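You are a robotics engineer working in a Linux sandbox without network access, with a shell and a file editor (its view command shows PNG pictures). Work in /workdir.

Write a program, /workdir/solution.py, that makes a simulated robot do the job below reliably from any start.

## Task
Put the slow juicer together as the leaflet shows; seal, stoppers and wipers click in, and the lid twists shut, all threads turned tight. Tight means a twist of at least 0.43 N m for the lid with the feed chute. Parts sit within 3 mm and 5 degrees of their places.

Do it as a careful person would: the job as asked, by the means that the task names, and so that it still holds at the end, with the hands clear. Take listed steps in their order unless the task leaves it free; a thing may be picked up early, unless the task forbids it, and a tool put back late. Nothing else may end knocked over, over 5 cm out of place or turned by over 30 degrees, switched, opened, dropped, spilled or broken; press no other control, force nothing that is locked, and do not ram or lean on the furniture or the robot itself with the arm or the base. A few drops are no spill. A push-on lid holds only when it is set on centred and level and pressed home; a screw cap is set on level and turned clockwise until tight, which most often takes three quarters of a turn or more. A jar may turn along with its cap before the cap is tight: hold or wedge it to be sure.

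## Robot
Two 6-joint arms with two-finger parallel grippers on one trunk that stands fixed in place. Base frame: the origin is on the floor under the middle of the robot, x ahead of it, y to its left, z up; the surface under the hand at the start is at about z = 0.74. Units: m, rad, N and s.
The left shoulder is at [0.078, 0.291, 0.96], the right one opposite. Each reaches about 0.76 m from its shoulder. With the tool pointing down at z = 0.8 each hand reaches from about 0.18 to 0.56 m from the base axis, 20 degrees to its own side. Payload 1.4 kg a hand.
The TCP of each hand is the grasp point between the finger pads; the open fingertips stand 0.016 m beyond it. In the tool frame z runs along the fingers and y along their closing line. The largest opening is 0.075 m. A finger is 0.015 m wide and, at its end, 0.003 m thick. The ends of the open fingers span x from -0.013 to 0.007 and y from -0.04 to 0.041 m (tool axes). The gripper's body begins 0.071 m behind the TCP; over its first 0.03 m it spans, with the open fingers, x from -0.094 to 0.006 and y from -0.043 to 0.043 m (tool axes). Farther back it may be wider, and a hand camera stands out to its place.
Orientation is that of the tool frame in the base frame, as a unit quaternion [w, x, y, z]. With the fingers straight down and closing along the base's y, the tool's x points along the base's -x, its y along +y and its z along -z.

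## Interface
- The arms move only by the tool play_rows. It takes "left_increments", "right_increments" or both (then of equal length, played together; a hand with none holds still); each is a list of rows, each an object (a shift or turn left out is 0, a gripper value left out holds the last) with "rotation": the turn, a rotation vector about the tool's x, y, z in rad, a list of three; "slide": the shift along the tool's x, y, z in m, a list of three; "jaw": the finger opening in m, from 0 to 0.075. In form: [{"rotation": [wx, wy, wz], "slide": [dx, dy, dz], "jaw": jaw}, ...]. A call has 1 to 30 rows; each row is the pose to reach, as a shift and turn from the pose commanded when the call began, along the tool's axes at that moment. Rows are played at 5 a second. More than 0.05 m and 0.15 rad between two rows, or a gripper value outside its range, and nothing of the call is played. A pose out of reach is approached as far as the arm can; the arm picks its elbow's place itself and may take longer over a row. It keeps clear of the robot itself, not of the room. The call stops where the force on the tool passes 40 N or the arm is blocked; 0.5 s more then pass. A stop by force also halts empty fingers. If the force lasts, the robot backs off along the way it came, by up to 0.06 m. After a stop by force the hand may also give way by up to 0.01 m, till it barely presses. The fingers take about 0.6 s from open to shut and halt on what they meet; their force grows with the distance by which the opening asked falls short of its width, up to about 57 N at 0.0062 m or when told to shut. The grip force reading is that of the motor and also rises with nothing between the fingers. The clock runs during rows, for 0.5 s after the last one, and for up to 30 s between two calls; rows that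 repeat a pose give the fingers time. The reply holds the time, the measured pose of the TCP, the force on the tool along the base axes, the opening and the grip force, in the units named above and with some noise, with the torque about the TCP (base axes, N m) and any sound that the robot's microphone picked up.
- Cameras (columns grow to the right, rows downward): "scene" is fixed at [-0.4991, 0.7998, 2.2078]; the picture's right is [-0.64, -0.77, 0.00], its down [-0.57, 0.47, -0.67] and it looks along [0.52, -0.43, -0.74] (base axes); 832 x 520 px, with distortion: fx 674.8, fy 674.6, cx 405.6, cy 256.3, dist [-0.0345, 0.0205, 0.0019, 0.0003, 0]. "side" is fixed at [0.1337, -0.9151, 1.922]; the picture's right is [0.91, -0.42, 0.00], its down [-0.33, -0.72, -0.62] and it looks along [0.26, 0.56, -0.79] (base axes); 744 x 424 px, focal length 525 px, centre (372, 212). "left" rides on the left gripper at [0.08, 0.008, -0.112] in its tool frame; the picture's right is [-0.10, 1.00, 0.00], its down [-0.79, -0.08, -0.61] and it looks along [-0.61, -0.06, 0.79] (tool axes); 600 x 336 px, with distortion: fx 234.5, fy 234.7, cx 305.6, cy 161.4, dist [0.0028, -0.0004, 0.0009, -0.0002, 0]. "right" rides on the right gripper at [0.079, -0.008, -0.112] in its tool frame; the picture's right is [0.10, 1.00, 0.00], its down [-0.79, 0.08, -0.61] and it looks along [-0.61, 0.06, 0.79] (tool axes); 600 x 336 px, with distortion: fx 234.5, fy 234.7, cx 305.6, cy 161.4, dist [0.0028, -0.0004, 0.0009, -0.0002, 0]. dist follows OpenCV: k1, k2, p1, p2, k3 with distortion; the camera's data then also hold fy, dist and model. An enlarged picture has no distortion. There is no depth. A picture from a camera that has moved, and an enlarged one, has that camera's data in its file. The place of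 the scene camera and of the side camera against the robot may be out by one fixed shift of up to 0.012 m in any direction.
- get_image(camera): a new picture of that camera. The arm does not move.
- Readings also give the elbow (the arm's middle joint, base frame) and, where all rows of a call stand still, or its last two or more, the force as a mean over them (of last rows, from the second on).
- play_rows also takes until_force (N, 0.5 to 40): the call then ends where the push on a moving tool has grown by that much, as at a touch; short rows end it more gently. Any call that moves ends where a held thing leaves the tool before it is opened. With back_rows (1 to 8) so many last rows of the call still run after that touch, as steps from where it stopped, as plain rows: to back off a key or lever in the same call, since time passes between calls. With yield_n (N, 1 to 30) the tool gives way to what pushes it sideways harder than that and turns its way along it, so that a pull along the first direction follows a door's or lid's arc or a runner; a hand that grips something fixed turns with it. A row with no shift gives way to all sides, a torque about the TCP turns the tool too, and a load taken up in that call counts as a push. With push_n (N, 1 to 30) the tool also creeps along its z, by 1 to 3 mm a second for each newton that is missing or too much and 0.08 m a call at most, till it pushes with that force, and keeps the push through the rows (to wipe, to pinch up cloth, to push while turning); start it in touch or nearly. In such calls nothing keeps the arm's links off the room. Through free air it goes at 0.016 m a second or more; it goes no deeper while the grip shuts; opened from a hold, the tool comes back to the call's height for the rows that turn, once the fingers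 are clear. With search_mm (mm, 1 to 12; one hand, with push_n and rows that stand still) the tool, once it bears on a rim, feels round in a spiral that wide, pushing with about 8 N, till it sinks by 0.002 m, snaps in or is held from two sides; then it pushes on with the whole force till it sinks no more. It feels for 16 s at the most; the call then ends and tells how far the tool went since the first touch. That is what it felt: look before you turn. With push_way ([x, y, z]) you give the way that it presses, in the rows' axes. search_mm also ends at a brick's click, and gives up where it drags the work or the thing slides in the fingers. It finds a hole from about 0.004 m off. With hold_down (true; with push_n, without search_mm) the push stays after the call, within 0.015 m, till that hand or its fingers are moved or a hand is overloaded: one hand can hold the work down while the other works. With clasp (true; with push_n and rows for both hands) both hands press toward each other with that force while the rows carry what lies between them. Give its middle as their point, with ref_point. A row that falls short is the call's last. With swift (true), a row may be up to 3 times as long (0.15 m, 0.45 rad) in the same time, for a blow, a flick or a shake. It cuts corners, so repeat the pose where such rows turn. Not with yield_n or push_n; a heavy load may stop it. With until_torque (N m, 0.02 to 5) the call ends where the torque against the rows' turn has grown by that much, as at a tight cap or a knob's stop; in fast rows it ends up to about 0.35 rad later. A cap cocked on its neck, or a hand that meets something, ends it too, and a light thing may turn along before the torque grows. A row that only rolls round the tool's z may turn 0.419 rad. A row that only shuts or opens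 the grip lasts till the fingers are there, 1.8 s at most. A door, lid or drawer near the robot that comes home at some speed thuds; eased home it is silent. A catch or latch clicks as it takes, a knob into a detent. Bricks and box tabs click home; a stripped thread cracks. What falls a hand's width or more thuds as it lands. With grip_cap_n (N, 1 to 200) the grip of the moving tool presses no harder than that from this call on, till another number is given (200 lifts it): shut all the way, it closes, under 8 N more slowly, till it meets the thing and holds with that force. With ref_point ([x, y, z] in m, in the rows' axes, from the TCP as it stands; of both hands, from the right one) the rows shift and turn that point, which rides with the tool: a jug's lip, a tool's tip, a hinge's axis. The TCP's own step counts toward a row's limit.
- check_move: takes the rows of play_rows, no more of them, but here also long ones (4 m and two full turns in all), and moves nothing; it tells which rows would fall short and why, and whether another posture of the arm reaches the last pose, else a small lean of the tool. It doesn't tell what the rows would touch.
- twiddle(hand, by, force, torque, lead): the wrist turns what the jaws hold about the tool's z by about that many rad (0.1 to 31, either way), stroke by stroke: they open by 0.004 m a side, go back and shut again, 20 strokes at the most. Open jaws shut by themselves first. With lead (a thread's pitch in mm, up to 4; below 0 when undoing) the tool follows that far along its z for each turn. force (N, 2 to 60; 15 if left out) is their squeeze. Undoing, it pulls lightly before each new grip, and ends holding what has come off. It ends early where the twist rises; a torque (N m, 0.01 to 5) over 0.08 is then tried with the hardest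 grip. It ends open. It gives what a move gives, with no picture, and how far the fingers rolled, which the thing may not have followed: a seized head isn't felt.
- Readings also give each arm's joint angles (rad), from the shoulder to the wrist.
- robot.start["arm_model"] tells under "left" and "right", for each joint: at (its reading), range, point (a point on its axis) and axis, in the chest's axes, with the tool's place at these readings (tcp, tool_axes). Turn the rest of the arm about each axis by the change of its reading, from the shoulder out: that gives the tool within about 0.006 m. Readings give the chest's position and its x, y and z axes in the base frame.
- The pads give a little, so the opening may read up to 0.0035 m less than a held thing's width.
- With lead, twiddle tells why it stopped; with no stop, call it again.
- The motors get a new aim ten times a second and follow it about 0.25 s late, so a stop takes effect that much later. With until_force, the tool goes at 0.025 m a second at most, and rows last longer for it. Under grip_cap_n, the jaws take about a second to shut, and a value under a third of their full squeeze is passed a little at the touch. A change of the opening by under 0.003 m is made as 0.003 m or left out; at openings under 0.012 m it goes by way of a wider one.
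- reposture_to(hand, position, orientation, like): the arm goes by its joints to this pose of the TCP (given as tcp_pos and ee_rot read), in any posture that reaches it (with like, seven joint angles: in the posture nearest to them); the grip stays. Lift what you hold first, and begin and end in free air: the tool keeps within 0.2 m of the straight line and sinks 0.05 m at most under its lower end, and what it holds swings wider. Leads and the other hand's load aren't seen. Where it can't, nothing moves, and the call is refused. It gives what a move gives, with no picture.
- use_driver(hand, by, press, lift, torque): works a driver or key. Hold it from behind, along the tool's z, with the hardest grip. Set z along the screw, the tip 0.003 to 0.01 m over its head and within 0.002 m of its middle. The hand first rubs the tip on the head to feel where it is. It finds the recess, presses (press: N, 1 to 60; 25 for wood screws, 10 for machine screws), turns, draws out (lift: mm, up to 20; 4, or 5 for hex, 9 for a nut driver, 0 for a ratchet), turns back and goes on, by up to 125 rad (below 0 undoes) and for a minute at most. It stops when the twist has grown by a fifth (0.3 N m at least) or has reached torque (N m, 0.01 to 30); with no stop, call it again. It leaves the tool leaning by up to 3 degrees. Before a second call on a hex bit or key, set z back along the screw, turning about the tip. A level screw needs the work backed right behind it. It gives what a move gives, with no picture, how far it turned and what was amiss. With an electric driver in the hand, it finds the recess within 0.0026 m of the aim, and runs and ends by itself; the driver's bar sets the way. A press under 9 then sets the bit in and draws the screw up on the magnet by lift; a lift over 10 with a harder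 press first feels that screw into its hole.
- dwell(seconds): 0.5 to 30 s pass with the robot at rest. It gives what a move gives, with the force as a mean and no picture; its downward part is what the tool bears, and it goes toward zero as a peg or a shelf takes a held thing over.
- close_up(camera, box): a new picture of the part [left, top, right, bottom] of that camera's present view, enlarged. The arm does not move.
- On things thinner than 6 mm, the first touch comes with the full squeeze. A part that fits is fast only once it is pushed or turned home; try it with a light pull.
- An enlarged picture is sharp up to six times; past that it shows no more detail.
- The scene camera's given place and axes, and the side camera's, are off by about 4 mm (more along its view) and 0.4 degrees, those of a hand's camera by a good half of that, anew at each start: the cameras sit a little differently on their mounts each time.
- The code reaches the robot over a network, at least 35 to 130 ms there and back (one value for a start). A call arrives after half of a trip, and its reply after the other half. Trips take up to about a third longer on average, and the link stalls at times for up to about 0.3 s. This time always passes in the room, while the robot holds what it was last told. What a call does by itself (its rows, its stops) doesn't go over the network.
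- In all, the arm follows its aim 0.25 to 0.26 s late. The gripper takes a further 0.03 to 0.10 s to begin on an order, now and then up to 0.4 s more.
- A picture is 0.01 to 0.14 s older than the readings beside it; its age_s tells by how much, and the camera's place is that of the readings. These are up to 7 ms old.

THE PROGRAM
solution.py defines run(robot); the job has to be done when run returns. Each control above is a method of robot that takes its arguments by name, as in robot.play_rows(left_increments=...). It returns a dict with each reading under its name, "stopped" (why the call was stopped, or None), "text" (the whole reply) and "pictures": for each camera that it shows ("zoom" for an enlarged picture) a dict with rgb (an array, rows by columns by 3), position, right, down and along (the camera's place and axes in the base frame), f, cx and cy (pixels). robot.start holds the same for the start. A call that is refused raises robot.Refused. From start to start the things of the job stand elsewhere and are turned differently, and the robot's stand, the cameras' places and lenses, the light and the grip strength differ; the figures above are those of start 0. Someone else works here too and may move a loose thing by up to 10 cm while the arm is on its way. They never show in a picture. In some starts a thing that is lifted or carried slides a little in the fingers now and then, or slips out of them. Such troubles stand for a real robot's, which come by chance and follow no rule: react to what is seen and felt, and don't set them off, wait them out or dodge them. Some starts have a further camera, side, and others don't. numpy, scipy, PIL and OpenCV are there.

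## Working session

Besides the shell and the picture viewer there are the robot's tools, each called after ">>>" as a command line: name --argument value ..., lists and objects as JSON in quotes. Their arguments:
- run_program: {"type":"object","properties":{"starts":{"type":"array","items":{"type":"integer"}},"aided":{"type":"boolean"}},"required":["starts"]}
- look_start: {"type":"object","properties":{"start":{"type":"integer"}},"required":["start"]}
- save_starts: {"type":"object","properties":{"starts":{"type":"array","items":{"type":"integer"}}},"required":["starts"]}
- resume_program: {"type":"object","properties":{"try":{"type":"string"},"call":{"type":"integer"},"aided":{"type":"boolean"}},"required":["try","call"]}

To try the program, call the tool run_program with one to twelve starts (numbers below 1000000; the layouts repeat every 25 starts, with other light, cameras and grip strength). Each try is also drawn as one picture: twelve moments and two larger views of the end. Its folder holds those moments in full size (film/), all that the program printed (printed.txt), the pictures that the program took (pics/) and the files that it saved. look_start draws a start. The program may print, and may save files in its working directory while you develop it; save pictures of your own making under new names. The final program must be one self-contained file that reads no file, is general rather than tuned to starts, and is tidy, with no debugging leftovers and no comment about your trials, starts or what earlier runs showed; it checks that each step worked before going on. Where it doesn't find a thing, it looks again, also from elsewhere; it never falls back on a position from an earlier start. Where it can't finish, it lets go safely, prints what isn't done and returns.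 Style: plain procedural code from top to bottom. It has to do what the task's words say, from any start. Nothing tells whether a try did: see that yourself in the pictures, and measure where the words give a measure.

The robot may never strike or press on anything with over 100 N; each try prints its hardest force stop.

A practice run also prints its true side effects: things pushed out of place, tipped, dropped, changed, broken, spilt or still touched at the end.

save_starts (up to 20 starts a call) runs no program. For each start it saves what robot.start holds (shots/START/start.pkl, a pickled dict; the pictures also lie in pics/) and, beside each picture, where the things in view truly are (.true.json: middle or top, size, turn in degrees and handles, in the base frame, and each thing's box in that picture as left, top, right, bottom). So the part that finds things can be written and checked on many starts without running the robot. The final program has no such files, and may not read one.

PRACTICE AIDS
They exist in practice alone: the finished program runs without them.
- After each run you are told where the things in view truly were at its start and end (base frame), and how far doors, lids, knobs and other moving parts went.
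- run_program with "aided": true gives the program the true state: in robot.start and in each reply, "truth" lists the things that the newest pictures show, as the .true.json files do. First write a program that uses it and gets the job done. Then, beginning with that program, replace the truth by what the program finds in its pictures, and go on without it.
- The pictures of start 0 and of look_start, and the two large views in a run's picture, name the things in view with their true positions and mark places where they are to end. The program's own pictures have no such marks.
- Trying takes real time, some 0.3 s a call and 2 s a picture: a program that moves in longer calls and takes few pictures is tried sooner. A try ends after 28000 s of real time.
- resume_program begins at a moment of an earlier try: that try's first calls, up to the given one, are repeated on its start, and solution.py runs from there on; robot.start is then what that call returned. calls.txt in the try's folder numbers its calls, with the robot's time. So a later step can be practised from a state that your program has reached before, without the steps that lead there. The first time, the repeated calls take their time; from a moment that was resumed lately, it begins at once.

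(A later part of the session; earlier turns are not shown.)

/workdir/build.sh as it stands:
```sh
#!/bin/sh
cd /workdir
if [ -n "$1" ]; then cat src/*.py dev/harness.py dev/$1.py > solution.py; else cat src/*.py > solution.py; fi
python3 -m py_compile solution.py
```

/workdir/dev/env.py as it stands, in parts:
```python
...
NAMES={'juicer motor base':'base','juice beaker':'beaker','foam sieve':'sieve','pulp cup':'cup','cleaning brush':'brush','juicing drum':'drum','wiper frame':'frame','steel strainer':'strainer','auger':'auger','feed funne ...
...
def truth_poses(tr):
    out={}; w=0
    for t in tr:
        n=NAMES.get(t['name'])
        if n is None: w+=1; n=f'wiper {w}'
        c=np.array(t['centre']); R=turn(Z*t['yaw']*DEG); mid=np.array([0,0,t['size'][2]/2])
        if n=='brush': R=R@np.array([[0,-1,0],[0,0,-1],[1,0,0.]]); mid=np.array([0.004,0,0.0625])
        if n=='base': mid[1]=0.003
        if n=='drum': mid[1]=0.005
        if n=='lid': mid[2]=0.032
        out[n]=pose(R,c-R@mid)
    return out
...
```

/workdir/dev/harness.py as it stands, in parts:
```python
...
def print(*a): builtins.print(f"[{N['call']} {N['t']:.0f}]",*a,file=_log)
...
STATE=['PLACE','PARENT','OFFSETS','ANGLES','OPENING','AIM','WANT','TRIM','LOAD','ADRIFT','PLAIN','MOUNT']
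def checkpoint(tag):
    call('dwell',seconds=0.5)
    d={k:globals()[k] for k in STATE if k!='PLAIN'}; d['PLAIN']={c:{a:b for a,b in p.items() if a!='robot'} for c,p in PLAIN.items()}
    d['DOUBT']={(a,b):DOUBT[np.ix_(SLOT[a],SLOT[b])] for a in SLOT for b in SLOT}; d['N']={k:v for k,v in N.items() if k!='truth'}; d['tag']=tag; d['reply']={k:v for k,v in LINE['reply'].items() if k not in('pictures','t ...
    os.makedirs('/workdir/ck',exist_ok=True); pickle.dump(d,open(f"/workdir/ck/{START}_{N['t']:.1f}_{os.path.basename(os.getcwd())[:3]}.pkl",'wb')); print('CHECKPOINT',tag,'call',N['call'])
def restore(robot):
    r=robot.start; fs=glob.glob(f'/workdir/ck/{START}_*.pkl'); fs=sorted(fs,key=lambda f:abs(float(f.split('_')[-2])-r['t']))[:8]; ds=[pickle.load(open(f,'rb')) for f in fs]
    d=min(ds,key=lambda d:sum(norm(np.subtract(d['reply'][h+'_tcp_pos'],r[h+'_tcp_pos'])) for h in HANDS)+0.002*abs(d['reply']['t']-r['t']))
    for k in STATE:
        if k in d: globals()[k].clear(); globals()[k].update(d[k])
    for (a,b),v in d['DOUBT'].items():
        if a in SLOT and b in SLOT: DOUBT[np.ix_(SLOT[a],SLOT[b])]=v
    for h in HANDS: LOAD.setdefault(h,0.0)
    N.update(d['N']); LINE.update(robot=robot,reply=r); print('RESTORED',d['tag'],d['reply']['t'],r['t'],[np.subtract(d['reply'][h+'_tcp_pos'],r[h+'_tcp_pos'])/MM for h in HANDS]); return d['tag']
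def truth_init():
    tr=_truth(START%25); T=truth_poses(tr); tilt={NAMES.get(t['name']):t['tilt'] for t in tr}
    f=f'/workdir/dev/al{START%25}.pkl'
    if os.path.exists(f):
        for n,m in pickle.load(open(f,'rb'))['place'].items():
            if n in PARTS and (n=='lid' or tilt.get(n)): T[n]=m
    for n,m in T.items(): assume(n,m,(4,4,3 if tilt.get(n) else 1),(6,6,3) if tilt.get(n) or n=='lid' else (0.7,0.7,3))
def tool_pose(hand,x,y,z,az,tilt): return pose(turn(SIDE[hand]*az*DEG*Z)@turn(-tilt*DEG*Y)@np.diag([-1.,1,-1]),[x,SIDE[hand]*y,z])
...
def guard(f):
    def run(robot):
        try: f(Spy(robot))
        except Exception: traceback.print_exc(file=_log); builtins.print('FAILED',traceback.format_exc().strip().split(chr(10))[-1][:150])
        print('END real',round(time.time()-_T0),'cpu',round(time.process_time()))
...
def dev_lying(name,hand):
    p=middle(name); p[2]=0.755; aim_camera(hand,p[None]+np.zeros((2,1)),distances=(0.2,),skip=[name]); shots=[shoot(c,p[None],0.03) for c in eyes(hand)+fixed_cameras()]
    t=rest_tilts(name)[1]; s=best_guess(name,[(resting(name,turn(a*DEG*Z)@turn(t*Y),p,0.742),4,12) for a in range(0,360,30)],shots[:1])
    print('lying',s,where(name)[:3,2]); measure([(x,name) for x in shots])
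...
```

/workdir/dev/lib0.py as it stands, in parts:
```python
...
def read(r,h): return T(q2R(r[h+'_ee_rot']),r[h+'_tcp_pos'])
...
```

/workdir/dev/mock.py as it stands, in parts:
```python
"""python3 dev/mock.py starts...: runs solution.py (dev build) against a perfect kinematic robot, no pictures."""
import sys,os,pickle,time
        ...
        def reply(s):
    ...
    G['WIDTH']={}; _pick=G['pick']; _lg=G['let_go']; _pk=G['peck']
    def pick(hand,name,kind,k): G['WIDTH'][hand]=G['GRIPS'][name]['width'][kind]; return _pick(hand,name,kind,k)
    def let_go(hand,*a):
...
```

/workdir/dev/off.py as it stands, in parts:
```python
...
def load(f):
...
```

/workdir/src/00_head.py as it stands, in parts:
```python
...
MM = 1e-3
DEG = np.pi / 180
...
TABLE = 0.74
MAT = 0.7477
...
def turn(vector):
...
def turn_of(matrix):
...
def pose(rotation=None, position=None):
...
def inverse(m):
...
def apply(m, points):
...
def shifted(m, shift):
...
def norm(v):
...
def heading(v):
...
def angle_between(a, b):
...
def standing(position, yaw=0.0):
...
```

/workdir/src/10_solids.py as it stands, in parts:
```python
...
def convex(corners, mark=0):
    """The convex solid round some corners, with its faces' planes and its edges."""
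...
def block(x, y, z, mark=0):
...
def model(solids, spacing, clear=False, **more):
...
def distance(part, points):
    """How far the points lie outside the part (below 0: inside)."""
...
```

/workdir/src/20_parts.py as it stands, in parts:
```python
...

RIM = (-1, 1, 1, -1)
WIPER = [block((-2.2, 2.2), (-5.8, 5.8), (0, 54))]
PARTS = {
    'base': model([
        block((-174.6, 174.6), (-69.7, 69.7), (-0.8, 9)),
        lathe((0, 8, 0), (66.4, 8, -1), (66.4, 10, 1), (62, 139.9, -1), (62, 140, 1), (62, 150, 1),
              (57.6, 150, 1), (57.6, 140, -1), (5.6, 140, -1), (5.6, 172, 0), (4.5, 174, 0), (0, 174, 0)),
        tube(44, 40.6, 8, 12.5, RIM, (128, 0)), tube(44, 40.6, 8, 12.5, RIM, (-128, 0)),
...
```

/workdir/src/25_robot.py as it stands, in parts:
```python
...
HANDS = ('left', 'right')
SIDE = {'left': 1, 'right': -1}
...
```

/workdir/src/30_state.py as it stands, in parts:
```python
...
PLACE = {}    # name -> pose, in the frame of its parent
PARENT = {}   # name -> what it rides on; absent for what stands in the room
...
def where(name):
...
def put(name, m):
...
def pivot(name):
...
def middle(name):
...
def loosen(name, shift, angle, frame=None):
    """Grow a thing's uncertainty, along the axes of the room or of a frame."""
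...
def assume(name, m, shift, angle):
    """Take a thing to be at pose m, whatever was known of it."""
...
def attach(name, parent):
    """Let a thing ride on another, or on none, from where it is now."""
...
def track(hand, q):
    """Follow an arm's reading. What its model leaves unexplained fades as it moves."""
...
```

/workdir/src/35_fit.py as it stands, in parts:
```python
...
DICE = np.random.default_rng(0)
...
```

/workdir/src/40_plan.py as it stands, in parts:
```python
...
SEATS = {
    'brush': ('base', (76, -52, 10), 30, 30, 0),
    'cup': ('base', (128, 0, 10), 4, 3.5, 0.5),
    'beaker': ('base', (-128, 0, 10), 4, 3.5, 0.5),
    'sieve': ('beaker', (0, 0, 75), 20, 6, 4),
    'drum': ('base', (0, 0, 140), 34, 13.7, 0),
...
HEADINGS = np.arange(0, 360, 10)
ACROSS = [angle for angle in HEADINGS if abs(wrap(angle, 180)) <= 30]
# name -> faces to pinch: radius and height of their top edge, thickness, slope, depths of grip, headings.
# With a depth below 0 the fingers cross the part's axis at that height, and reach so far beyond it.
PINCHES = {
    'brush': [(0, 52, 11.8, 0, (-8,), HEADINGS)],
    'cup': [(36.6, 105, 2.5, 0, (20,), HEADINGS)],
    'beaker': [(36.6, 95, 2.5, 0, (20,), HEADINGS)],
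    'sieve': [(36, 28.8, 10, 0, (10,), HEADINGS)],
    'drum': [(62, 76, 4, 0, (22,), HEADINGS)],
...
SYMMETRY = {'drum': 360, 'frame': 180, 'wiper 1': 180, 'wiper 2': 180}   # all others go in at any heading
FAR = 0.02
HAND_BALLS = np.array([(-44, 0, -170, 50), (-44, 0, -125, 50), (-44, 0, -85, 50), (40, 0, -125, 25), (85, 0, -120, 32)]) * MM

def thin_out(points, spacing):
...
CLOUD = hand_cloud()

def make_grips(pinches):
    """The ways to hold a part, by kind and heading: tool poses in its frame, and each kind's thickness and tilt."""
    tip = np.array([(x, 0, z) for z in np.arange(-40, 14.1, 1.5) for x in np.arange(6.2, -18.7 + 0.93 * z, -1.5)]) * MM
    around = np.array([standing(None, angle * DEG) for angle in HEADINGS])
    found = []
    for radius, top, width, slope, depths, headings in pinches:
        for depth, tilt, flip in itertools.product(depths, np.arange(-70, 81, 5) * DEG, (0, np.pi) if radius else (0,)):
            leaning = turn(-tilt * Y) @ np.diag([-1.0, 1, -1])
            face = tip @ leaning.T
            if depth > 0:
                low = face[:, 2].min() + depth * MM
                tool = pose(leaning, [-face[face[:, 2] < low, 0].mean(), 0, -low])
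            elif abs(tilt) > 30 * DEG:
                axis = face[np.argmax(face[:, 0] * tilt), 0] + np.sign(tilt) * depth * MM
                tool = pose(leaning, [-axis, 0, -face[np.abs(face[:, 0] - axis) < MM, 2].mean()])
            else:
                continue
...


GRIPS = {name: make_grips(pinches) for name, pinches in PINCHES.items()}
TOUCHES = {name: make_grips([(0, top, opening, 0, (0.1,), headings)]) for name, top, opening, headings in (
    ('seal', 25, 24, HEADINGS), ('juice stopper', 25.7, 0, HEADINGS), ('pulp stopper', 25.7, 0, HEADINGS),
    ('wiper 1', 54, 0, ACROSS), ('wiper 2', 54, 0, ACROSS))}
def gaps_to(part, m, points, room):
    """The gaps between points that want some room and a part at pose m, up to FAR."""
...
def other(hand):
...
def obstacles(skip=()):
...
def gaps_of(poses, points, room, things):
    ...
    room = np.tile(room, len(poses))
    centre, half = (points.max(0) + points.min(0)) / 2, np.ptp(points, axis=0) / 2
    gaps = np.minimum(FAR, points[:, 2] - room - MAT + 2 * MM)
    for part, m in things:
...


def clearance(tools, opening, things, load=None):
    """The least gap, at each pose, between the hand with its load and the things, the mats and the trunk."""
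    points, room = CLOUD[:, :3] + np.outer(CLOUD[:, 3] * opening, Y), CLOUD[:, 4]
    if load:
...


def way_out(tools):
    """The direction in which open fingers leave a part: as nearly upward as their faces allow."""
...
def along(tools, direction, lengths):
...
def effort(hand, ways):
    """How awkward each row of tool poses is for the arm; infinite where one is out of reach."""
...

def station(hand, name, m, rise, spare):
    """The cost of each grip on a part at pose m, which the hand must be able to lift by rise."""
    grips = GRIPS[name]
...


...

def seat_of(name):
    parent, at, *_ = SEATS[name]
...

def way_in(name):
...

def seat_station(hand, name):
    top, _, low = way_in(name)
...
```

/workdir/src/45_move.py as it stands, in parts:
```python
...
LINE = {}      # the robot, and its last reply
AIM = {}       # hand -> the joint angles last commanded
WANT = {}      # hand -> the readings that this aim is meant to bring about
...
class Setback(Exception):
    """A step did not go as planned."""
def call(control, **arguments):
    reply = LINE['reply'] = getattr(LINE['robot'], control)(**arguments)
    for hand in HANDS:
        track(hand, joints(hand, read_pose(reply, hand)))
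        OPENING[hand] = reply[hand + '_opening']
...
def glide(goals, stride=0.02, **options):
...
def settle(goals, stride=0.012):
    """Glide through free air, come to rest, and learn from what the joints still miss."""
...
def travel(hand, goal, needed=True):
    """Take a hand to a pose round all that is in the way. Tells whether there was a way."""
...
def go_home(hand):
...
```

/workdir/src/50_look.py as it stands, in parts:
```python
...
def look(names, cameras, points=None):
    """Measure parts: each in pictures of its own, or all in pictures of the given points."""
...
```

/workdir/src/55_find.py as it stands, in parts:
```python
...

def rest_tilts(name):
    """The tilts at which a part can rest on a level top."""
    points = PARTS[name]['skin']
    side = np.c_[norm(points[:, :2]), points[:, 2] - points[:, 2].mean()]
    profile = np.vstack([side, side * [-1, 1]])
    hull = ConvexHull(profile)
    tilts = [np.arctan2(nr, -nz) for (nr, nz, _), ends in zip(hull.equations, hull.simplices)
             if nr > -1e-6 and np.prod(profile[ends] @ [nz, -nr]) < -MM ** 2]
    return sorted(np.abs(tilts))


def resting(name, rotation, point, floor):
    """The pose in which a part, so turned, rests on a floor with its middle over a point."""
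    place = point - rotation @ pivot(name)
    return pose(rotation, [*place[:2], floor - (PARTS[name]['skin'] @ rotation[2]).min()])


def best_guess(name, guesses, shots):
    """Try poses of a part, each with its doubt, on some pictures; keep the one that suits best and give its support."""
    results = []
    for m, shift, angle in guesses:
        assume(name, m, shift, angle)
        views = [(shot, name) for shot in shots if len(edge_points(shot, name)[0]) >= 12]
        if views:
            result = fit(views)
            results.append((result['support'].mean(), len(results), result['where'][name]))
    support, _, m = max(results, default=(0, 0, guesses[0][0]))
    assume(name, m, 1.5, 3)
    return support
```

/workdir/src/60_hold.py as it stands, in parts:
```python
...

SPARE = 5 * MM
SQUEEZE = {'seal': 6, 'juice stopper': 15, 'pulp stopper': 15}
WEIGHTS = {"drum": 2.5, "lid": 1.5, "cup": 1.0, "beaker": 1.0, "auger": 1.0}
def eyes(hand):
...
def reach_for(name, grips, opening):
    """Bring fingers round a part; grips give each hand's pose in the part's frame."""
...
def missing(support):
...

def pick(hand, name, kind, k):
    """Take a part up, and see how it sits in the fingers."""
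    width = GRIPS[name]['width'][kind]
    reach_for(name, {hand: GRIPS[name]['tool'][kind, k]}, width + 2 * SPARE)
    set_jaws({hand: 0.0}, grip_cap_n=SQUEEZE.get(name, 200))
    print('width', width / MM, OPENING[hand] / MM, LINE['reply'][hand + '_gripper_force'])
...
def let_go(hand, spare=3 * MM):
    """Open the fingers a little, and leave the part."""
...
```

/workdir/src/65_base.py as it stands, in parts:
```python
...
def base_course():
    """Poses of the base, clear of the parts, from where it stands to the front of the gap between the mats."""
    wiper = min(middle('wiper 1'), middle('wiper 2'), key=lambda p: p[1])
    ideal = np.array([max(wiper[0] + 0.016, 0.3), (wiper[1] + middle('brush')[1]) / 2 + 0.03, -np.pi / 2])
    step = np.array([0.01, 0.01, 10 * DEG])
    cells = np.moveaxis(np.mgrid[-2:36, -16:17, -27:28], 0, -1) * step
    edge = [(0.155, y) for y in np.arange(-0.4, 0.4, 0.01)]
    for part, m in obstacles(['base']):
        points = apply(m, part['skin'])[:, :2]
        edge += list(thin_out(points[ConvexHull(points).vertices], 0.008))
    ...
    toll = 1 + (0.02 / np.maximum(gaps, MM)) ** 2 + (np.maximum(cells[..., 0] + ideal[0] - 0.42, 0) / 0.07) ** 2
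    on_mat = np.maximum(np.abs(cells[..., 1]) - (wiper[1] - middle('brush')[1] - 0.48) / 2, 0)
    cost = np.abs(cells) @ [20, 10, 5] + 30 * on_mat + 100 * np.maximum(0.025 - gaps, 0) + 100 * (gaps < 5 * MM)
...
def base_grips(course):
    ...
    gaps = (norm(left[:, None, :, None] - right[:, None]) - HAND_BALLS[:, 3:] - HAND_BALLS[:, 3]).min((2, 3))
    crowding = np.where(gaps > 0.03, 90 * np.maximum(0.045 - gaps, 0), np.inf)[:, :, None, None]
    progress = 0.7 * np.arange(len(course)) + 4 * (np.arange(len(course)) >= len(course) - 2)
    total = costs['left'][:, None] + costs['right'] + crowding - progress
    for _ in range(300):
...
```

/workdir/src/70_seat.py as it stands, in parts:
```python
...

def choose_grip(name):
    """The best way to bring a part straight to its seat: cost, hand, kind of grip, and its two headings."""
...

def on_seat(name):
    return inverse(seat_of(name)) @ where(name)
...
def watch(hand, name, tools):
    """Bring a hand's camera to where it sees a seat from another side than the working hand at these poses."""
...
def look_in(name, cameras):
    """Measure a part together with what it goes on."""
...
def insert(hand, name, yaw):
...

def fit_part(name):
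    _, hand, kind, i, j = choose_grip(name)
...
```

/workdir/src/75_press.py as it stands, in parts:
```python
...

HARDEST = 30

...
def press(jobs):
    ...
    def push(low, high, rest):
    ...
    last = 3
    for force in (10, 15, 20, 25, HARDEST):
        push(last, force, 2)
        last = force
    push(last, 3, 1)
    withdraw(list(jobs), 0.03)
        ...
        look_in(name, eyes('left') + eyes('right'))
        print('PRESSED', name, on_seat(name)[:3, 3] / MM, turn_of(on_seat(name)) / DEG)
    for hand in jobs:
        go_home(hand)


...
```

View /workdir/v/a.png

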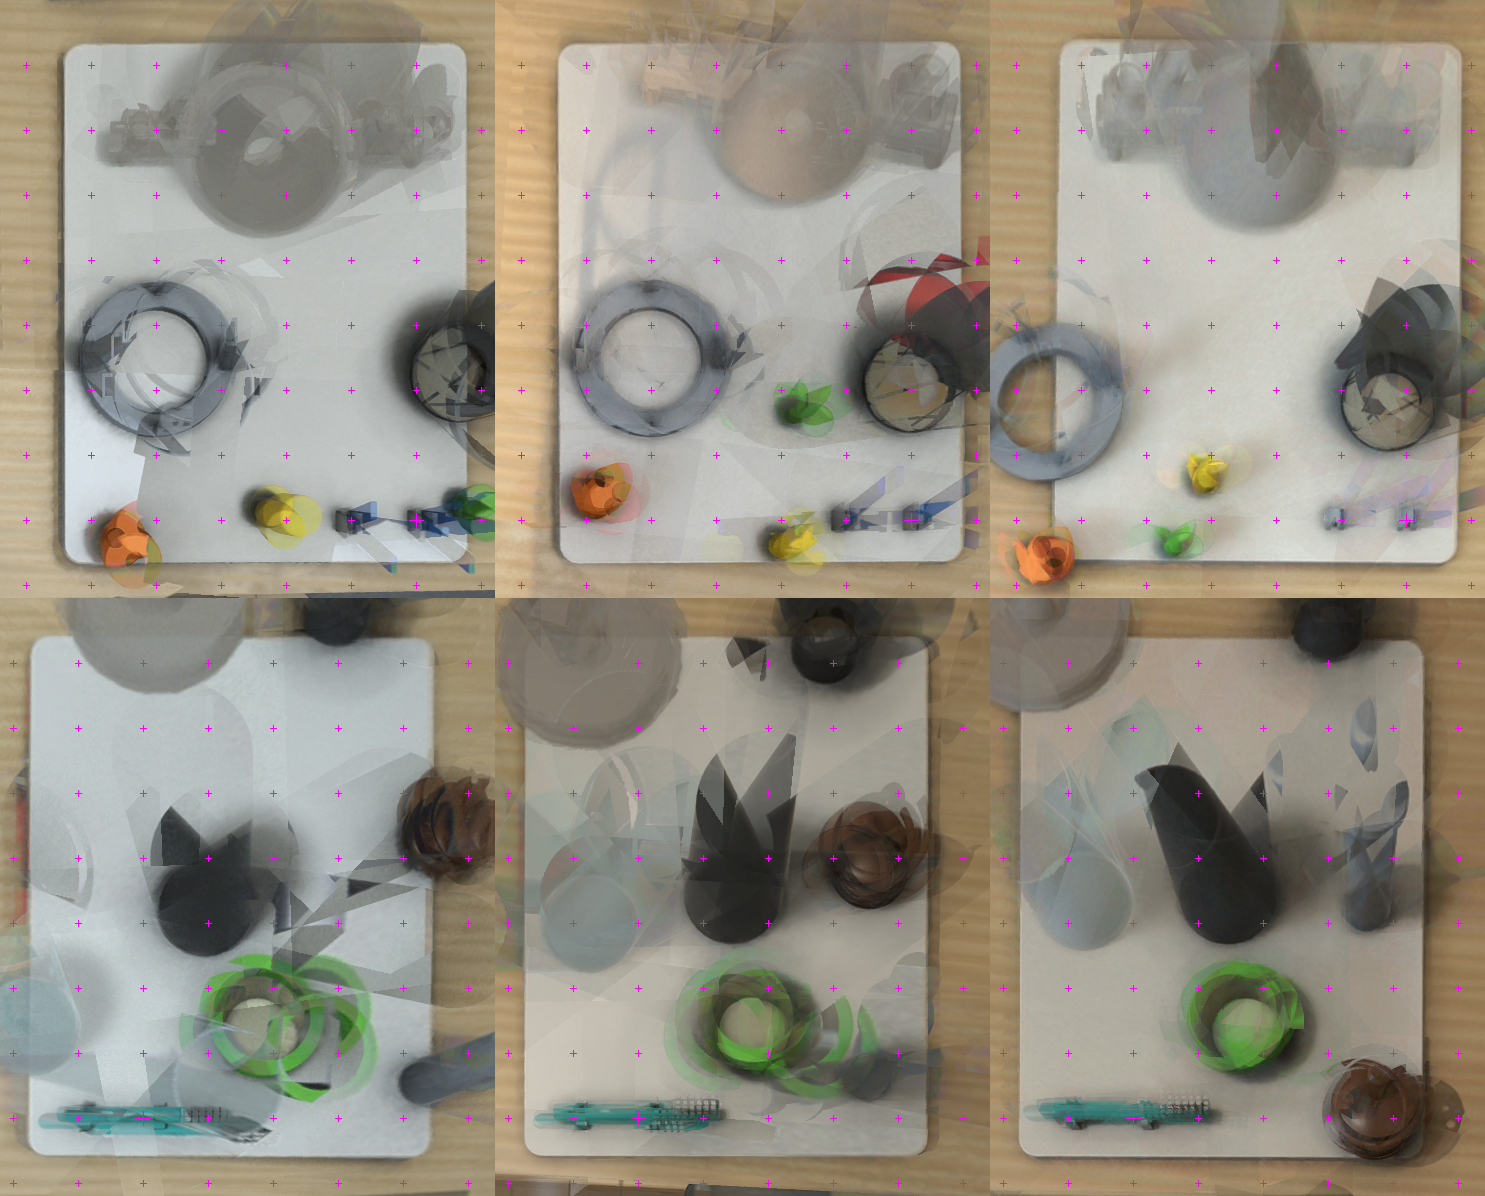

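```bash
cd /workdir && python3 - <<'E'
import re
def sub(f,a,b,c=1):
    s=open(f).read(); assert a in s,(f,a); open(f,'w').write(s.replace(a,b,c))
sub('src/20_parts.py',"""RIM = (-1, 1, 1, -1)
""","""def mat(stands):
    board = convex((sx * x, sy * y, z) for x, y in ((200, 146), (191, 155)) for sx in (-1, 1) for sy in (-1, 1)
                   for z in (0, 7.7))
    return model([board] + [block((x - 11, x + 11), (y - 7, y + 7), (7, 20), -1) for x, y in stands], 8, clear=True)


MATS = ('left mat', 'right mat')
STANDS = {'left mat': [(-167, -116), (-167, -61)], 'right mat': [(-171, 118), (-171, 56)]}
RIM = (-1, 1, 1, -1)
""")
sub('src/20_parts.py',"PARTS = {\n","PARTS = {name: mat(STANDS[name]) for name in MATS} | {\n")
sub('src/40_plan.py',"gaps = np.minimum(FAR, points[:, 2] - room - MAT + 2 * MM)","gaps = np.minimum(FAR, points[:, 2] - room - TABLE)")
s=open('src/40_plan.py').read()
a=s.index('def station('); b=s.index('def seat_of(')
s=s[:a]+'''def grip_costs(name, m, rise):
    """The cost, for each hand, of each grip on a part at pose m that is to be lifted by rise."""
    grips = GRIPS[name]
    tools = m @ grips['tool']
    usable = grips['valid'] & (np.abs(tools[..., 2, 1]) < (0.75 if name == 'funnel' else 0.45))
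    tools = tools[usable]
    ways = np.concatenate([along(tools, way_out(tools), [0, 0.035]), along(tools, Z, [rise])], -3)
    costs = np.full((2, *usable.shape), np.inf)
    costs[:, usable] = [effort(hand, ways) for hand in HANDS]
    return costs


def crowding(tool, opening, things):
    """What the lack of room for the open hand costs."""
    gap = clearance(along(tool, way_out(tool), [0, 0.012, 0.035]), opening, things).min()
    return 2 * MM / gap - 2 * MM / FAR if gap > 0.7 * MM else np.inf


'''+s[b:]
a=s.index('def seat_station(')
s=s[:a]+'''def rest_tilts(name):
    """The tilts at which a part can rest on a level top."""
    points = PARTS[name]['skin']
    side = np.c_[norm(points[:, :2]), points[:, 2] - points[:, 2].mean()]
    profile = np.vstack([side, side * [-1, 1]])
    hull = ConvexHull(profile)
    tilts = [np.arctan2(nr, -nz) for (nr, nz, _), ends in zip(hull.equations, hull.simplices)
             if nr > -1e-6 and np.prod(profile[ends] @ [nz, -nr]) < -MM ** 2]
    return sorted(np.abs(tilts))


def floor_under(points, margin=0.0):
    """The height of the table or mat under each point, with the mats made wider by a margin."""
    on_mat = [(np.abs(apply(inverse(where(name)), points)[..., :2]) < PARTS[name]['box'][1][:2] + margin).all(-1)
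              for name in MATS]
    return np.where(np.any(on_mat, 0), MAT, TABLE)


def resting(name, rotation, point):
    """The pose in which a part, so turned, rests with its middle over a point."""
    m = pose(rotation, point - rotation @ pivot(name))
    points = apply(m, PARTS[name]['skin'])
    return shifted(m, (floor_under(points) - points[:, 2]).max() * Z)


def free_places(name, count):
    """Poses in which a part can be put down on or between the mats, clear of their edges and of all else."""
    points, things = thin_out(PARTS[name]['skin'], 0.012), obstacles([name, *MATS])
    tilts = [tilt for tilt in rest_tilts(name) if tilt < 100 * DEG] if name in LIE_DOWN else [0]
    found = []
    for _ in range(20 * count):
        spot = [apply(where(mat), DICE.uniform(-1, 1, 3) * [0.17, 0.14, 0]) for mat in MATS]
        rotation = turn(DICE.uniform(0, 2 * np.pi) * Z) @ turn(DICE.choice(tilts) * Y)
        m = resting(name, rotation, spot[0] + (spot[1] - spot[0]) * DICE.choice([0, 1, DICE.random()]))
        foot = apply(m, points[(points @ rotation[2]) < (points @ rotation[2]).min() + 0.009])
        if np.ptp([floor_under(foot, margin) for margin in (-0.015, 0.015)]) == 0 and all(
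                gaps_to(part, at, apply(m, points), 0 * points[:, 0]).min() >= FAR for part, at in things):
            found.append(m)
        if len(found) == count:
            break
    return found


def cheapest_move(name, places):
    """The first move of the cheapest chain that brings a part to its seat, by way of any of the places.

    Gives the chain's cost, the hand, the kind and heading of its grip, the part's next pose, and
    whether that is its seat.
    """
    grips, things = GRIPS[name], obstacles([name])
    top, _, low = way_in(name)
    poses = [where(name), shifted(seat_of(name), low * Z), *places]
    costs = np.array([grip_costs(name, m, top + 0.012 - low if k == 1 else 0.045) for k, m in enumerate(poses)])
    costs = costs.reshape(*costs.shape[:3], -1, SYMMETRY.get(name, 10) // 10)
    alike, checked = costs.min(3), set()
    while True:
        to_go, levels = np.where(np.arange(len(poses)) == 1, 0, np.inf), []
        for _ in range(3 if places else 1):
            setting = alike + to_go[:, None, None, None]
            moves = alike + setting.min(0) + 0.8 * grips['tilt'][:, None] ** 2
            levels.append((setting, moves))
            to_go = np.where(np.arange(len(poses)) == 1, 0, moves.min((1, 2, 3)))
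        if np.isinf(to_go[0]):
            return np.inf, None
        at, holds = 0, []
        for setting, moves in levels[::-1]:
            if at != 1:
                hand, kind, k = np.unravel_index(np.argmin(moves[at]), moves.shape[1:])
                at, here = np.argmin(setting[:, hand, kind, k]), at
                holds += [(place, hand, kind, np.argmin(costs[place, hand, kind, :, k]), k) for place in (here, at)]
        tools = [grips['tool'][kind].reshape(*costs.shape[3:], 4, 4)[j, k] for _, _, kind, j, k in holds]
        if checked.issuperset(holds):
            (_, hand, kind, _, _), place = holds[0], holds[1][0]
            return to_go[0], dict(hand=HANDS[hand], grip=tools[0], width=grips['width'][kind], seat=place == 1,
                                  goal=poses[place] @ tools[1] @ inverse(tools[0]))
        for hold, tool in zip(holds, tools):
            place, _, kind, j, k = hold
            if hold not in checked:
                costs[place, :, kind, j, k] += crowding(
                    poses[place] @ tool, grips['width'][kind] + 2 * (2 * MM if place == 1 else SPARE), things)
                alike[place] = costs[place].min(2)
                checked.update((place, hand, kind, j, k) for hand in (0, 1))


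def next_move(name):
    cost, move = cheapest_move(name, [])
    print('direct', name, cost)
    if cost > 2.5:
        cost, move = cheapest_move(name, free_places(name, 200))
        print('via', cost, move and move['seat'])
    if not move:
        raise Setback(f'no grip brings the {name} to its place')
    return move
'''
s=s.replace("FAR = 0.02\n","LIE_DOWN = ('seal', 'juice stopper', 'pulp stopper', 'pusher')\nFAR = 0.02\nSPARE = 5 * MM\n")
open('src/40_plan.py','w').write(s)
s=open('src/55_find.py').read(); a=s.index('def rest_tilts'); b=s.index('def best_guess'); open('src/55_find.py','w').write(s[:a]+s[b:])
sub('src/60_hold.py',"SPARE = 5 * MM\n","")
sub('src/60_hold.py','''def pick(hand, name, kind, k):
    """Take a part up, and see how it sits in the fingers."""
    width = GRIPS[name]['width'][kind]
    reach_for(name, {hand: GRIPS[name]['tool'][kind, k]}, width + 2 * SPARE)
''','''def pick(hand, name, grip, width):
    """Take a part up, and see how it sits in the fingers."""
    reach_for(name, {hand: grip}, width + 2 * SPARE)
''')
open('src/60_hold.py','a').write('''

def set_down(hand, name, m):
    """Put a part down at a free place, and see how it has come to rest."""
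    travel(hand, shifted(m, 0.04 * Z) @ inverse(PLACE[name]))
    loosen(name, 0.5, 1)
    if missing(look([name], eyes(hand))[name]):
        raise Setback(f'the {name} has left the hand')
    settle({hand: shifted(m, 4 * MM * Z) @ inverse(PLACE[name])})
    glide({hand: shifted(m, -1.5 * MM * Z) @ inverse(PLACE[name])}, 0.0015, tremble=0.5)
    let_go(hand, SPARE)
    assume(name, m, (3, 3, 1), (5, 5, 10))
    look([name], eyes(hand))
''')
sub('src/65_base.py','''    wiper = min(middle('wiper 1'), middle('wiper 2'), key=lambda p: p[1])
    ideal = np.array([max(wiper[0] + 0.016, 0.3), (wiper[1] + middle('brush')[1]) / 2 + 0.03, -np.pi / 2])
''','''    left, right = (apply(where(hand + ' mat'), [-0.15, -0.155 * SIDE[hand], 0]) for hand in HANDS)
    ideal = np.array([max(left[0], 0.3), (left[1] + right[1]) / 2 + 0.006, -np.pi / 2])
''')
sub('src/65_base.py',"obstacles(['base']):\n        points","obstacles(['base', *MATS]):\n        points")
sub('src/65_base.py',"(wiper[1] - middle('brush')[1] - 0.48) / 2","(left[1] - right[1] - 0.354) / 2")
sub('src/65_base.py',"crowding = np","closeness = np"); sub('src/65_base.py',"+ crowding - progress","+ closeness - progress")
s=open('src/70_seat.py').read(); a=s.index('def choose_grip'); b=s.index('def on_seat'); s=s[:a]+s[b:]
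a=s.index('def fit_part')
s=s[:a]+'''def seated(name, rise=0.0):
    """Whether a part is seen to be in its seat, or by no more than rise above it."""
    m = on_seat(name)
    return norm(m[:2, 3]) < 3.5 * MM and -3.5 * MM < m[2, 3] < 3 * MM + rise and m[2, 2] > np.cos(4.5 * DEG)


def take_as_seated(name, rise=0.0):
    attach(name, SEATS[name][0])
    assume(name, seat_of(name) @ standing(rise * Z, heading(on_seat(name)[:3, 0])), 0.4, (0.4, 0.4, 1.5))


def fit_part(name):
    for _ in range(4):
        move = next_move(name)
        hand, grip, goal = move['hand'], move['grip'], move['goal']
        print('PART', name, hand, 'seat', move['seat'], 'tilts', [angle_between(-Z, (m @ grip)[:3, 2]) // DEG for m in (where(name), goal)], goal[:3, 3], goal[:3, 2])
        if move['seat']:
            break
        pick(hand, name, grip, move['width'])
        set_down(hand, name, goal)
        go_home(hand)
    else:
        raise Setback(f'the {name} does not come to lie well')
    yaw = heading((inverse(seat_of(name)) @ goal)[:3, 0])
    top, gate, low = way_in(name)
    watch(other(hand), name, [shifted(goal, (height - low) * Z) @ grip for height in (gate, low, top + 0.03)]
          + [where(name) @ grip])
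    pick(hand, name, grip, move['width'])
    insert(hand, name, yaw)
    let_go(hand)
    rise = RISE.get(name, 0) * MM
    put(name, shifted(where(name), -max(on_seat(name)[2, 3] - rise, 0) * Z))
    attach(name, SEATS[name][0])
    loosen(name, (1, 1, 2), 1.5)
    support = look_in(name, eyes(hand) + eyes(other(hand)))
    print('SET', name, on_seat(name)[:3, 3] / MM, turn_of(on_seat(name) @ standing(None, -yaw)) / DEG, support, seated(name, rise))
    if seated(name, rise) and name not in RISE:
        take_as_seated(name)
    go_home(hand)
'''
s=s.replace("def on_seat","RISE = {'seal': 1.5, 'juice stopper': 1.5, 'pulp stopper': 1.5, 'wiper 1': 1.5, 'wiper 2': 1.5, 'lid': 4}\n\n\ndef on_seat")
open('src/70_seat.py','w').write(s)
sub('src/45_move.py',"    for hand in HANDS:\n        track(","    HEARD.append(reply.get('heard') or '')\n    for hand in HANDS:\n        track(")
sub('src/45_move.py',"AIM = {}  ","HEARD = []     # the sounds of each call\nAIM = {}  ")
sub('src/75_press.py','''    for force in (10, 15, 20, 25, HARDEST):
        push(last, force, 2)
        last = force
''','''    first = len(HEARD)
    for force in (8, 12, 16, 20, 24, 28, HARDEST):
        push(last, force, 2)
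        last = force
        if ''.join(HEARD[first:]).count('snap') >= len(jobs):
            break
''')
sub('src/75_press.py',"HARDEST = 30","HARDEST = 32")
sub('src/75_press.py',"turn_of(on_seat(name)) / DEG)\n","turn_of(on_seat(name)) / DEG)\n        if seated(name):\n            take_as_seated(name)\n")
# dev
sub('dev/harness.py',"    for n,m in T.items(): assume(n,m,(4,4,3","    dev_mats()\n    for n,m in T.items(): assume(n,m,(4,4,3")
sub('dev/harness.py',"def truth_init():","""def dev_mats():
    tr=_truth(START%25); w=min([t for t in tr if t['name']=='silicone wiper'],key=lambda t:t['centre'][1]); b=[t for t in tr if 'brush' in t['name']][0]
    for n,t,a,o in(('left mat',w,90,(167,116)),('right mat',b,0,(171,-68))): assume(n,standing([*t['centre'][:2],TABLE],(t['yaw']+a)*DEG)@pose(None,[o[0]*MM,o[1]*MM,0]),(3,3,0.3),(0.1,0.1,1))
def truth_init():""")
sub('dev/harness.py',"    N.update(d['N']);","    if 'left mat' not in PLACE: dev_mats()\n    N.update(d['N']);")
sub('dev/harness.py',"p,0.742)","p)")
sub('dev/harness.py',"    if os.path.exists(f):\n        for n,m in pickle","""    for t in tr:
        n=NAMES.get(t['name'])
        if n in LIE_DOWN and t['tilt']>50 and globals().get('MOCK'): T[n]=(n,t)
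    if os.path.exists(f) and not globals().get('MOCK'):
        for n,m in pickle""")
sub('dev/harness.py',"    dev_mats()\n    for n,m in T","""    dev_mats()
    if 'lid' not in T: T['lid']=resting('lid',np.eye(3),apply(where('right mat'),[0.2,0.11,0]))
    for n,m in T.items():
        if type(m) is tuple: T[n]=resting(n,turn(np.random.default_rng(START+int(os.environ.get('SEED',0))).uniform(0,6.28)*Z)@turn(m[1]['tilt']*DEG*Y),np.array(m[1]['centre']))
    for n,m in T""")
sub('dev/mock.py',"def pick(hand,name,kind,k): G['WIDTH'][hand]=G['GRIPS'][name]['width'][kind]; return _pick(hand,name,kind,k)","def pick(hand,name,grip,width): G['WIDTH'][hand]=width; return _pick(hand,name,grip,width)")
E
./build.sh m4 && (python3 dev/mock.py 1 4 5 7 > /tmp/m1.txt 2>&1 & python3 dev/mock.py 0 8 16 17 > /tmp/m2.txt 2>&1; wait); cat /tmp/m1.txt /tmp/m2.txt; for s in 1 4 5 7 0 8 16 17; do echo == $s; grep -h 'direct' /tmp/mock/000_start$s/log.txt | awk '{printf "%s %.1f, ", substr($4,1,4), $NF}'; echo; grep -h -A1 'via' /tmp/mock/000_start$s/log.txt | cut -c1-150; done
```

```text
FAILED Setback: no grip brings the pulp stopper to its place
1 sim 380 calls 222 cpu 22 limit 0
FAILED Setback: there is no free way for the right hand
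4 sim 62 calls 34 cpu 28 limit 0
FAILED Setback: there is no free way for the right hand
5 sim 156 calls 86 cpu 11 limit 0
FAILED Setback: there is no free way for the left hand
7 sim 227 calls 126 cpu 15 limit 0
0 sim 816 calls 516 cpu 28 limit 0
FAILED Setback: the wiper 1 is not where it was
8 sim 511 calls 320 cpu 24 limit 0
FAILED Setback: no grip brings the pulp stopper to its place
16 sim 388 calls 232 cpu 21 limit 0
17 sim 905 calls 564 cpu 49 limit 0
== 1
brus 1.8, cup 0.2, beak 0.2, siev 0.4, drum 0.5, seal 0.6, juic 0.6, pulp 0.0, 
[222 380] via inf None
Traceback (most recent call last):
== 4
brus 0.0, 
[25 49] via 4.110887576319444 False
[25 49] PART brush right seat False tilts [np.float64(26.0), np.float64(65.0)] [0.3  0.16 0.75] [-0.  0.  1.]
== 5
brus 1.4, cup 0.3, beak 0.5, 
== 7
brus 1.7, cup 0.2, beak 0.2, siev 0.4, drum 0.3, 
== 0
brus 2.1, cup 0.2, beak 0.2, siev 0.4, drum 0.4, seal 0.6, juic 0.5, pulp 1.6, fram 0.9, wipe 1.1, wipe 1.0, stra 0.6, auge 0.3, lid 0.6, funn 0.2, push 0.7, 
== 8
brus 1.8, cup 0.2, beak 0.3, siev 0.5, drum 0.4, seal 3.1, seal 0.5, juic 0.5, pulp 0.5, fram 1.0, wipe 0.7, 
[147 247] via 1.2093667408387099 False
[147 247] PART seal left seat False tilts [np.float64(37.0), np.float64(34.0)] [0.49 0.44 0.75] [ 0. -0.  1.]
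== 16
brus 1.9, cup 0.2, beak 0.3, siev 0.4, drum 1.3, seal 0.7, juic 0.5, pulp 0.0, 
[232 388] via inf None
Traceback (most recent call last):
== 17
brus 5.6, brus 0.8, cup 0.2, beak 0.2, siev 0.4, drum 1.1, seal 0.0, seal 0.6, juic 0.5, pulp 0.6, fram 1.0, wipe 1.0, wipe 1.0, stra 0.6, auge 0.3, lid 0.6, funn 0.2, push 0.7, 
[26 53] via 4.151158545969816 False
[26 53] PART brush right seat False tilts [np.float64(26.0), np.float64(65.0)] [ 0.37 -0.52  0.75] [ 0. -0.  1.]
--
[162 285] via 1.640013133868023 False
[162 285] PART seal left seat False tilts [np.float64(28.0), np.float64(44.0)] [ 0.49 -0.1   0.74] [0. 0. 1.]
```

```bash
cd /workdir && python3 - <<'E'
def sub(f,a,b,c=1):
    s=open(f).read(); assert a in s,(f,a); open(f,'w').write(s.replace(a,b,c))
sub('dev/harness.py',"""def checkpoint(tag):
    call('dwell',seconds=0.5)
    d={k""","""def checkpoint(tag):
    call('dwell',seconds=0.5); os.makedirs('/workdir/ck',exist_ok=True); dump(tag,f"/workdir/ck/{START}_{N['t']:.1f}_{os.path.basename(os.getcwd())[:3]}.pkl"); print('CHECKPOINT',tag,'call',N['call'])
def dump(tag,f):
    d={k""")
s=open('dev/harness.py').read(); a=s.index("    os.makedirs('/workdir/ck',exist_ok=True); pickle.dump(d"); b=s.index('def restore'); open('dev/harness.py','w').write(s[:a]+"    pickle.dump(d,open(f,'wb'))\n"+s[b:])
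sub('dev/harness.py',"except Exception: traceback.print_exc(file=_log);","except Exception: traceback.print_exc(file=_log); dump('fail','fail.pkl');")
sub('src/70_seat.py',"[angle_between(-Z, (m @ grip)[:3, 2]) // DEG for m in (where(name), goal)]","np.array([angle_between(-Z, (m @ grip)[:3, 2]) // DEG for m in (where(name), goal)])")
E
cat > mk.sh <<'E'
#!/bin/sh
# mk.sh starts... : mock in two processes
cd /workdir; a=""; b=""; i=0; for s in "$@"; do if [ $((i%2)) = 0 ]; then a="$a $s"; else b="$b $s"; fi; i=$((i+1)); done
python3 dev/mock.py $a > /tmp/m1.txt 2>&1 & python3 dev/mock.py $b > /tmp/m2.txt 2>&1; wait; cat /tmp/m1.txt /tmp/m2.txt | tr '\n' '|' | sed 's/FAILED Setback://g; s/limit 0|/\n/g'
E
chmod +x mk.sh; ./build.sh m4; ./mk.sh 1 4 5 7 8 16; for s in 5 7 8; do grep -v '^    \|^Trace' /tmp/mock/000_start$s/log.txt | tail -9 | cut -c1-130 | sed 's/.*line [0-9]*, in//' | tr '\n' '|'; echo; done
cat > /tmp/t.py <<'E'
exec(open('/workdir/dev/off.py').read())
for s,n in((1,'pulp stopper'),(16,'pulp stopper'),(4,'brush')):
    load(f'/tmp/mock/000_start{s}/fail.pkl')
    if n in PARENT: print('held'); continue
    print(s,n,middle(n),where(n)[:3,2],'base',where('base')[:2,3])
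    c=grip_costs(n,where(n),0.045); G=GRIPS[n]; names=[k for k in PLACE if k in PARTS and k!=n]
    for h,k,j in sorted(zip(*np.nonzero(np.isfinite(c))),key=lambda i:c[i])[:40:3]:
        t=where(n)@G['tool'][k,j]; w=along(t,way_out(t),[0,0.012,0.035]); op=G['width'][k]+0.01
        g={o:clearance(w,op,[(PARTS[o],where(o))]).min()/MM for o in names}; g0=clearance(w,op,[]).min()/MM
        print(h,round(G['tilt'][k]/DEG),j*10,round(c[h,k,j],2),t[:3,2],'floor',round(g0,1),{o:int(v) for o,v in g.items() if v<min(g0-0.01,3)})
E
python3 /tmp/t.py
```

```text
 no grip brings the pulp stopper to its place|1 sim 380 calls 222 cpu 23 
 there is no free way for the right hand|5 sim 156 calls 86 cpu 12 
 the wiper 1 is not where it was|8 sim 511 calls 320 cpu 26 
 there is no free way for the right hand|4 sim 62 calls 34 cpu 29 
 there is no free way for the left hand|7 sim 227 calls 126 cpu 16 
 no grip brings the pulp stopper to its place|16 sim 388 calls 232 cpu 22 
[85 154] width 2.5 1.5 0|[86 156]   look ri:beaker:225| run| run| fit_part| insert| travel|Setback: there is no free way for the right hand|[86 156] END real 12 cpu 36|
[125 225] width 4.0 3.0 0|[126 227]   look le:drum:434| run| run| fit_part| insert| travel|Setback: there is no free way for the left hand|[126 227] END real 16 cpu 48|
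[320 511]   look le:wiper 1:0| run| run| fit_part| pick| pick| reach_for|Setback: the wiper 1 is not where it was|[320 511] END real 26 cpu 63|
1 pulp stopper [0.25 0.2  0.75] [-0.91 -0.07  0.41] base [ 0.3  -0.02]
1 -55 70 0.08 [ 0.19  0.29 -0.94] floor -53.9 {}
1 -65 70 0.09 [ 0.02  0.31 -0.95] floor -46.0 {}
0 -70 70 0.11 [-0.07  0.32 -0.95] floor -40.0 {}
0 -65 70 0.12 [ 0.02  0.31 -0.95] floor -46.0 {}
1 -45 80 0.12 [ 0.35  0.15 -0.92] floor -68.1 {}
1 -40 80 0.13 [ 0.43  0.14 -0.89] floor -76.4 {}
0 -60 70 0.14 [ 0.1   0.3  -0.95] floor -49.2 {}
1 -35 80 0.15 [ 0.51  0.14 -0.85] floor -79.1 {}
0 -70 100 0.16 [-0.05 -0.17 -0.98] floor -33.4 {}
0 -60 90 0.17 [ 0.1   0.01 -0.99] floor -46.0 {}
1 50 250 0.18 [ 0.27  0.28 -0.92] floor -44.6 {}
1 55 250 0.18 [ 0.19  0.29 -0.94] floor -38.3 {}
0 -55 90 0.19 [ 0.19  0.01 -0.98] floor -48.5 {}
1 60 250 0.19 [ 0.1   0.3  -0.95] floor -31.3 {}
16 pulp stopper [0.42 0.17 0.75] [-0.83 -0.37  0.41] base [ 0.38 -0.05]
0 -65 100 0.06 [ 0.09 -0.13 -0.99] floor -30.6 {}
0 -60 90 0.06 [ 0.1   0.04 -0.99] floor -27.5 {}
0 -70 100 0.07 [ 0.01 -0.18 -0.98] floor -28.0 {}
0 -70 90 0.07 [-0.06 -0.03 -1.  ] floor -25.5 {}
0 -50 110 0.08 [ 0.38 -0.12 -0.92] floor -24.0 {}
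1 -25 70 0.08 [ 0.55  0.4  -0.73] floor -4.4 {'beaker': -7, 'sieve': -7}
1 -20 70 0.08 [ 0.62  0.4  -0.68] floor -3.1 {'beaker': -6, 'sieve': -7}
0 -55 80 0.08 [ 0.12  0.21 -0.97] floor -25.6 {}
0 -50 80 0.09 [ 0.2   0.24 -0.95] floor -22.3 {}
0 -40 100 0.09 [ 0.45  0.08 -0.89] floor -17.6 {}
0 -40 90 0.1 [ 0.4   0.18 -0.9 ] floor -14.5 {}
1 -20 80 0.1 [ 0.64  0.35 -0.69] floor -0.2 {'left mat': 0, 'beaker': -7, 'sieve': -10}
1 -30 80 0.1 [ 0.5   0.32 -0.8 ] floor -4.2 {'beaker': -6, 'sieve': -9}
0 -35 100 0.11 [ 0.51  0.12 -0.85] floor -9.3 {}
held
```

```bash
cd /workdir && python3 - <<'E'
def sub(f,a,b,c=1):
    s=open(f).read(); assert a in s,(f,a); open(f,'w').write(s.replace(a,b,c))
s=open('src/40_plan.py').read(); a=s.index('def make_grips'); b=s.index('TOUCHES =')
s=s[:a]+'''def hand_points(opening):
    return CLOUD[:, :3] + np.outer(CLOUD[:, 3] * opening, Y)


def make_grips(name, pinches):
    """The ways to hold a part, by kind and heading: tool poses in its frame, and each kind's thickness and tilt."""
    around = np.array([standing(None, angle * DEG) for angle in HEADINGS])
    found = []
    for radius, top, width, slope, depth, headings in pinches:
        pad = np.array([(x, 0, z) for z in np.arange(13.8, -40 if radius else 1, -1.5)
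                        for x in np.arange(6.2, -18.7 + 0.93 * z if radius else -6, -1.5)]) * MM
        for tilt, flip in itertools.product(np.arange(-80, 81, 5) * DEG, (0, np.pi) if radius else (0,)):
            leaning = turn(-tilt * Y) @ np.diag([-1.0, 1, -1])
            face = pad @ leaning.T
            low = face[:, 2].min() + depth * MM
            tools = (around @ pose(turn(slope * DEG * Y), [radius * MM, 0, top * MM]) @ standing(None, np.pi / 2 + flip)
                     @ pose(leaning, [-face[face[:, 2] < low, 0].mean(), 0, -low]))
            points = apply(tools[HEADINGS == headings[0]][0], hand_points((width + 4) * MM))
            if (distance(PARTS[name], points) > CLOUD[:, 4] - 0.5 * MM).all():
                found.append((tools, np.isin(HEADINGS, headings), width * MM, tilt))
    return dict(zip(('tool', 'valid', 'width', 'tilt'), map(np.array, zip(*found))))


GRIPS = {name: make_grips(name, pinches) for name, pinches in PINCHES.items()}
'''+s[b:]
import re
s=re.sub(r", \((\d+\.?\d*),\), (HEADINGS|\(|\[|headings)",r", \1, \2",s)
s=s.replace("(0, 52, 11.8, 0, (-8,), HEADINGS)","(0, 60, 11.8, 0, 16, HEADINGS)").replace("make_grips([(0, top, opening","make_grips(name, [(0, top, opening")
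s=s.replace("""slope, depths of grip, headings.
# With a depth below 0 the fingers cross the part's axis at that height, and reach so far beyond it.""","slope, depth of the grip, headings")
s=s.replace("points, room = CLOUD[:, :3] + np.outer(CLOUD[:, 3] * opening, Y), CLOUD[:, 4]","points, room = hand_points(opening), CLOUD[:, 4]")
open('src/40_plan.py','w').write(s)
E
cat > /tmp/t.py <<'E'
import time; t0=time.time()
exec(open('/workdir/dev/off.py').read()); print(time.time()-t0)
for G_ in GRIPS,TOUCHES:
  for n,g in G_.items(): print(n,len(g['tilt']),sorted(set((g['tilt']/DEG).round().astype(int).tolist()))[::2])
E
python3 /tmp/t.py
```

```text
1.6380362510681152
brush 17 [-80, -70, -60, -50, -40, -30, -20, 70, 80]
cup 14 [10, 20, 30, 40]
beaker 14 [10, 20, 30, 40]
sieve 32 [-10, 0, 10, 20, 30, 40, 50, 60]
drum 22 [-10, 0, 10, 20, 30, 40, 50]
seal 33 [-80, -70, -60, -50, -40, -30, -20, -10, 0, 10, 20, 30, 40, 50, 60, 70, 80]
juice stopper 33 [-80, -70, -60, -50, -40, -30, -20, -10, 0, 10, 20, 30, 40, 50, 60, 70, 80]
pulp stopper 33 [-80, -70, -60, -50, -40, -30, -20, -10, 0, 10, 20, 30, 40, 50, 60, 70, 80]
frame 40 [-25, -15, -5, 5, 15, 25, 35, 45, 55, 65]
wiper 1 66 [-80, -70, -60, -50, -40, -30, -20, -10, 0, 10, 20, 30, 40, 50, 60, 70, 80]
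strainer 38 [-20, -10, 0, 10, 20, 30, 40, 50, 60, 70]
auger 29 [-60, -50, -40, -30, -20, -10, 0, 10, 20, 30, 40, 50, 60, 70, 80]
lid 30 [-65, -55, -45, -35, -25, -15, -5, 5, 15, 25, 35, 45, 55, 65, 75]
funnel 36 [-25, -15, -5, 5, 15, 25, 35, 45, 55, 65]
pusher 33 [-80, -70, -60, -50, -40, -30, -20, -10, 0, 10, 20, 30, 40, 50, 60, 70, 80]
base 43 [-30, -20, -10, 0, 10, 20, 30, 40, 50, 60, 70]
wiper 2 66 [-80, -70, -60, -50, -40, -30, -20, -10, 0, 10, 20, 30, 40, 50, 60, 70, 80]
seal 26 [-45, -35, -25, -15, -5, 5, 15, 25, 35, 45, 55, 65, 75]
juice stopper 26 [-45, -35, -25, -15, -5, 5, 15, 25, 35, 45, 55, 65, 75]
pulp stopper 26 [-45, -35, -25, -15, -5, 5, 15, 25, 35, 45, 55, 65, 75]
wiper 1 33 [-80, -70, -60, -50, -40, -30, -20, -10, 0, 10, 20, 30, 40, 50, 60, 70, 80]
wiper 2 33 [-80, -70, -60, -50, -40, -30, -20, -10, 0, 10, 20, 30, 40, 50, 60, 70, 80]
```

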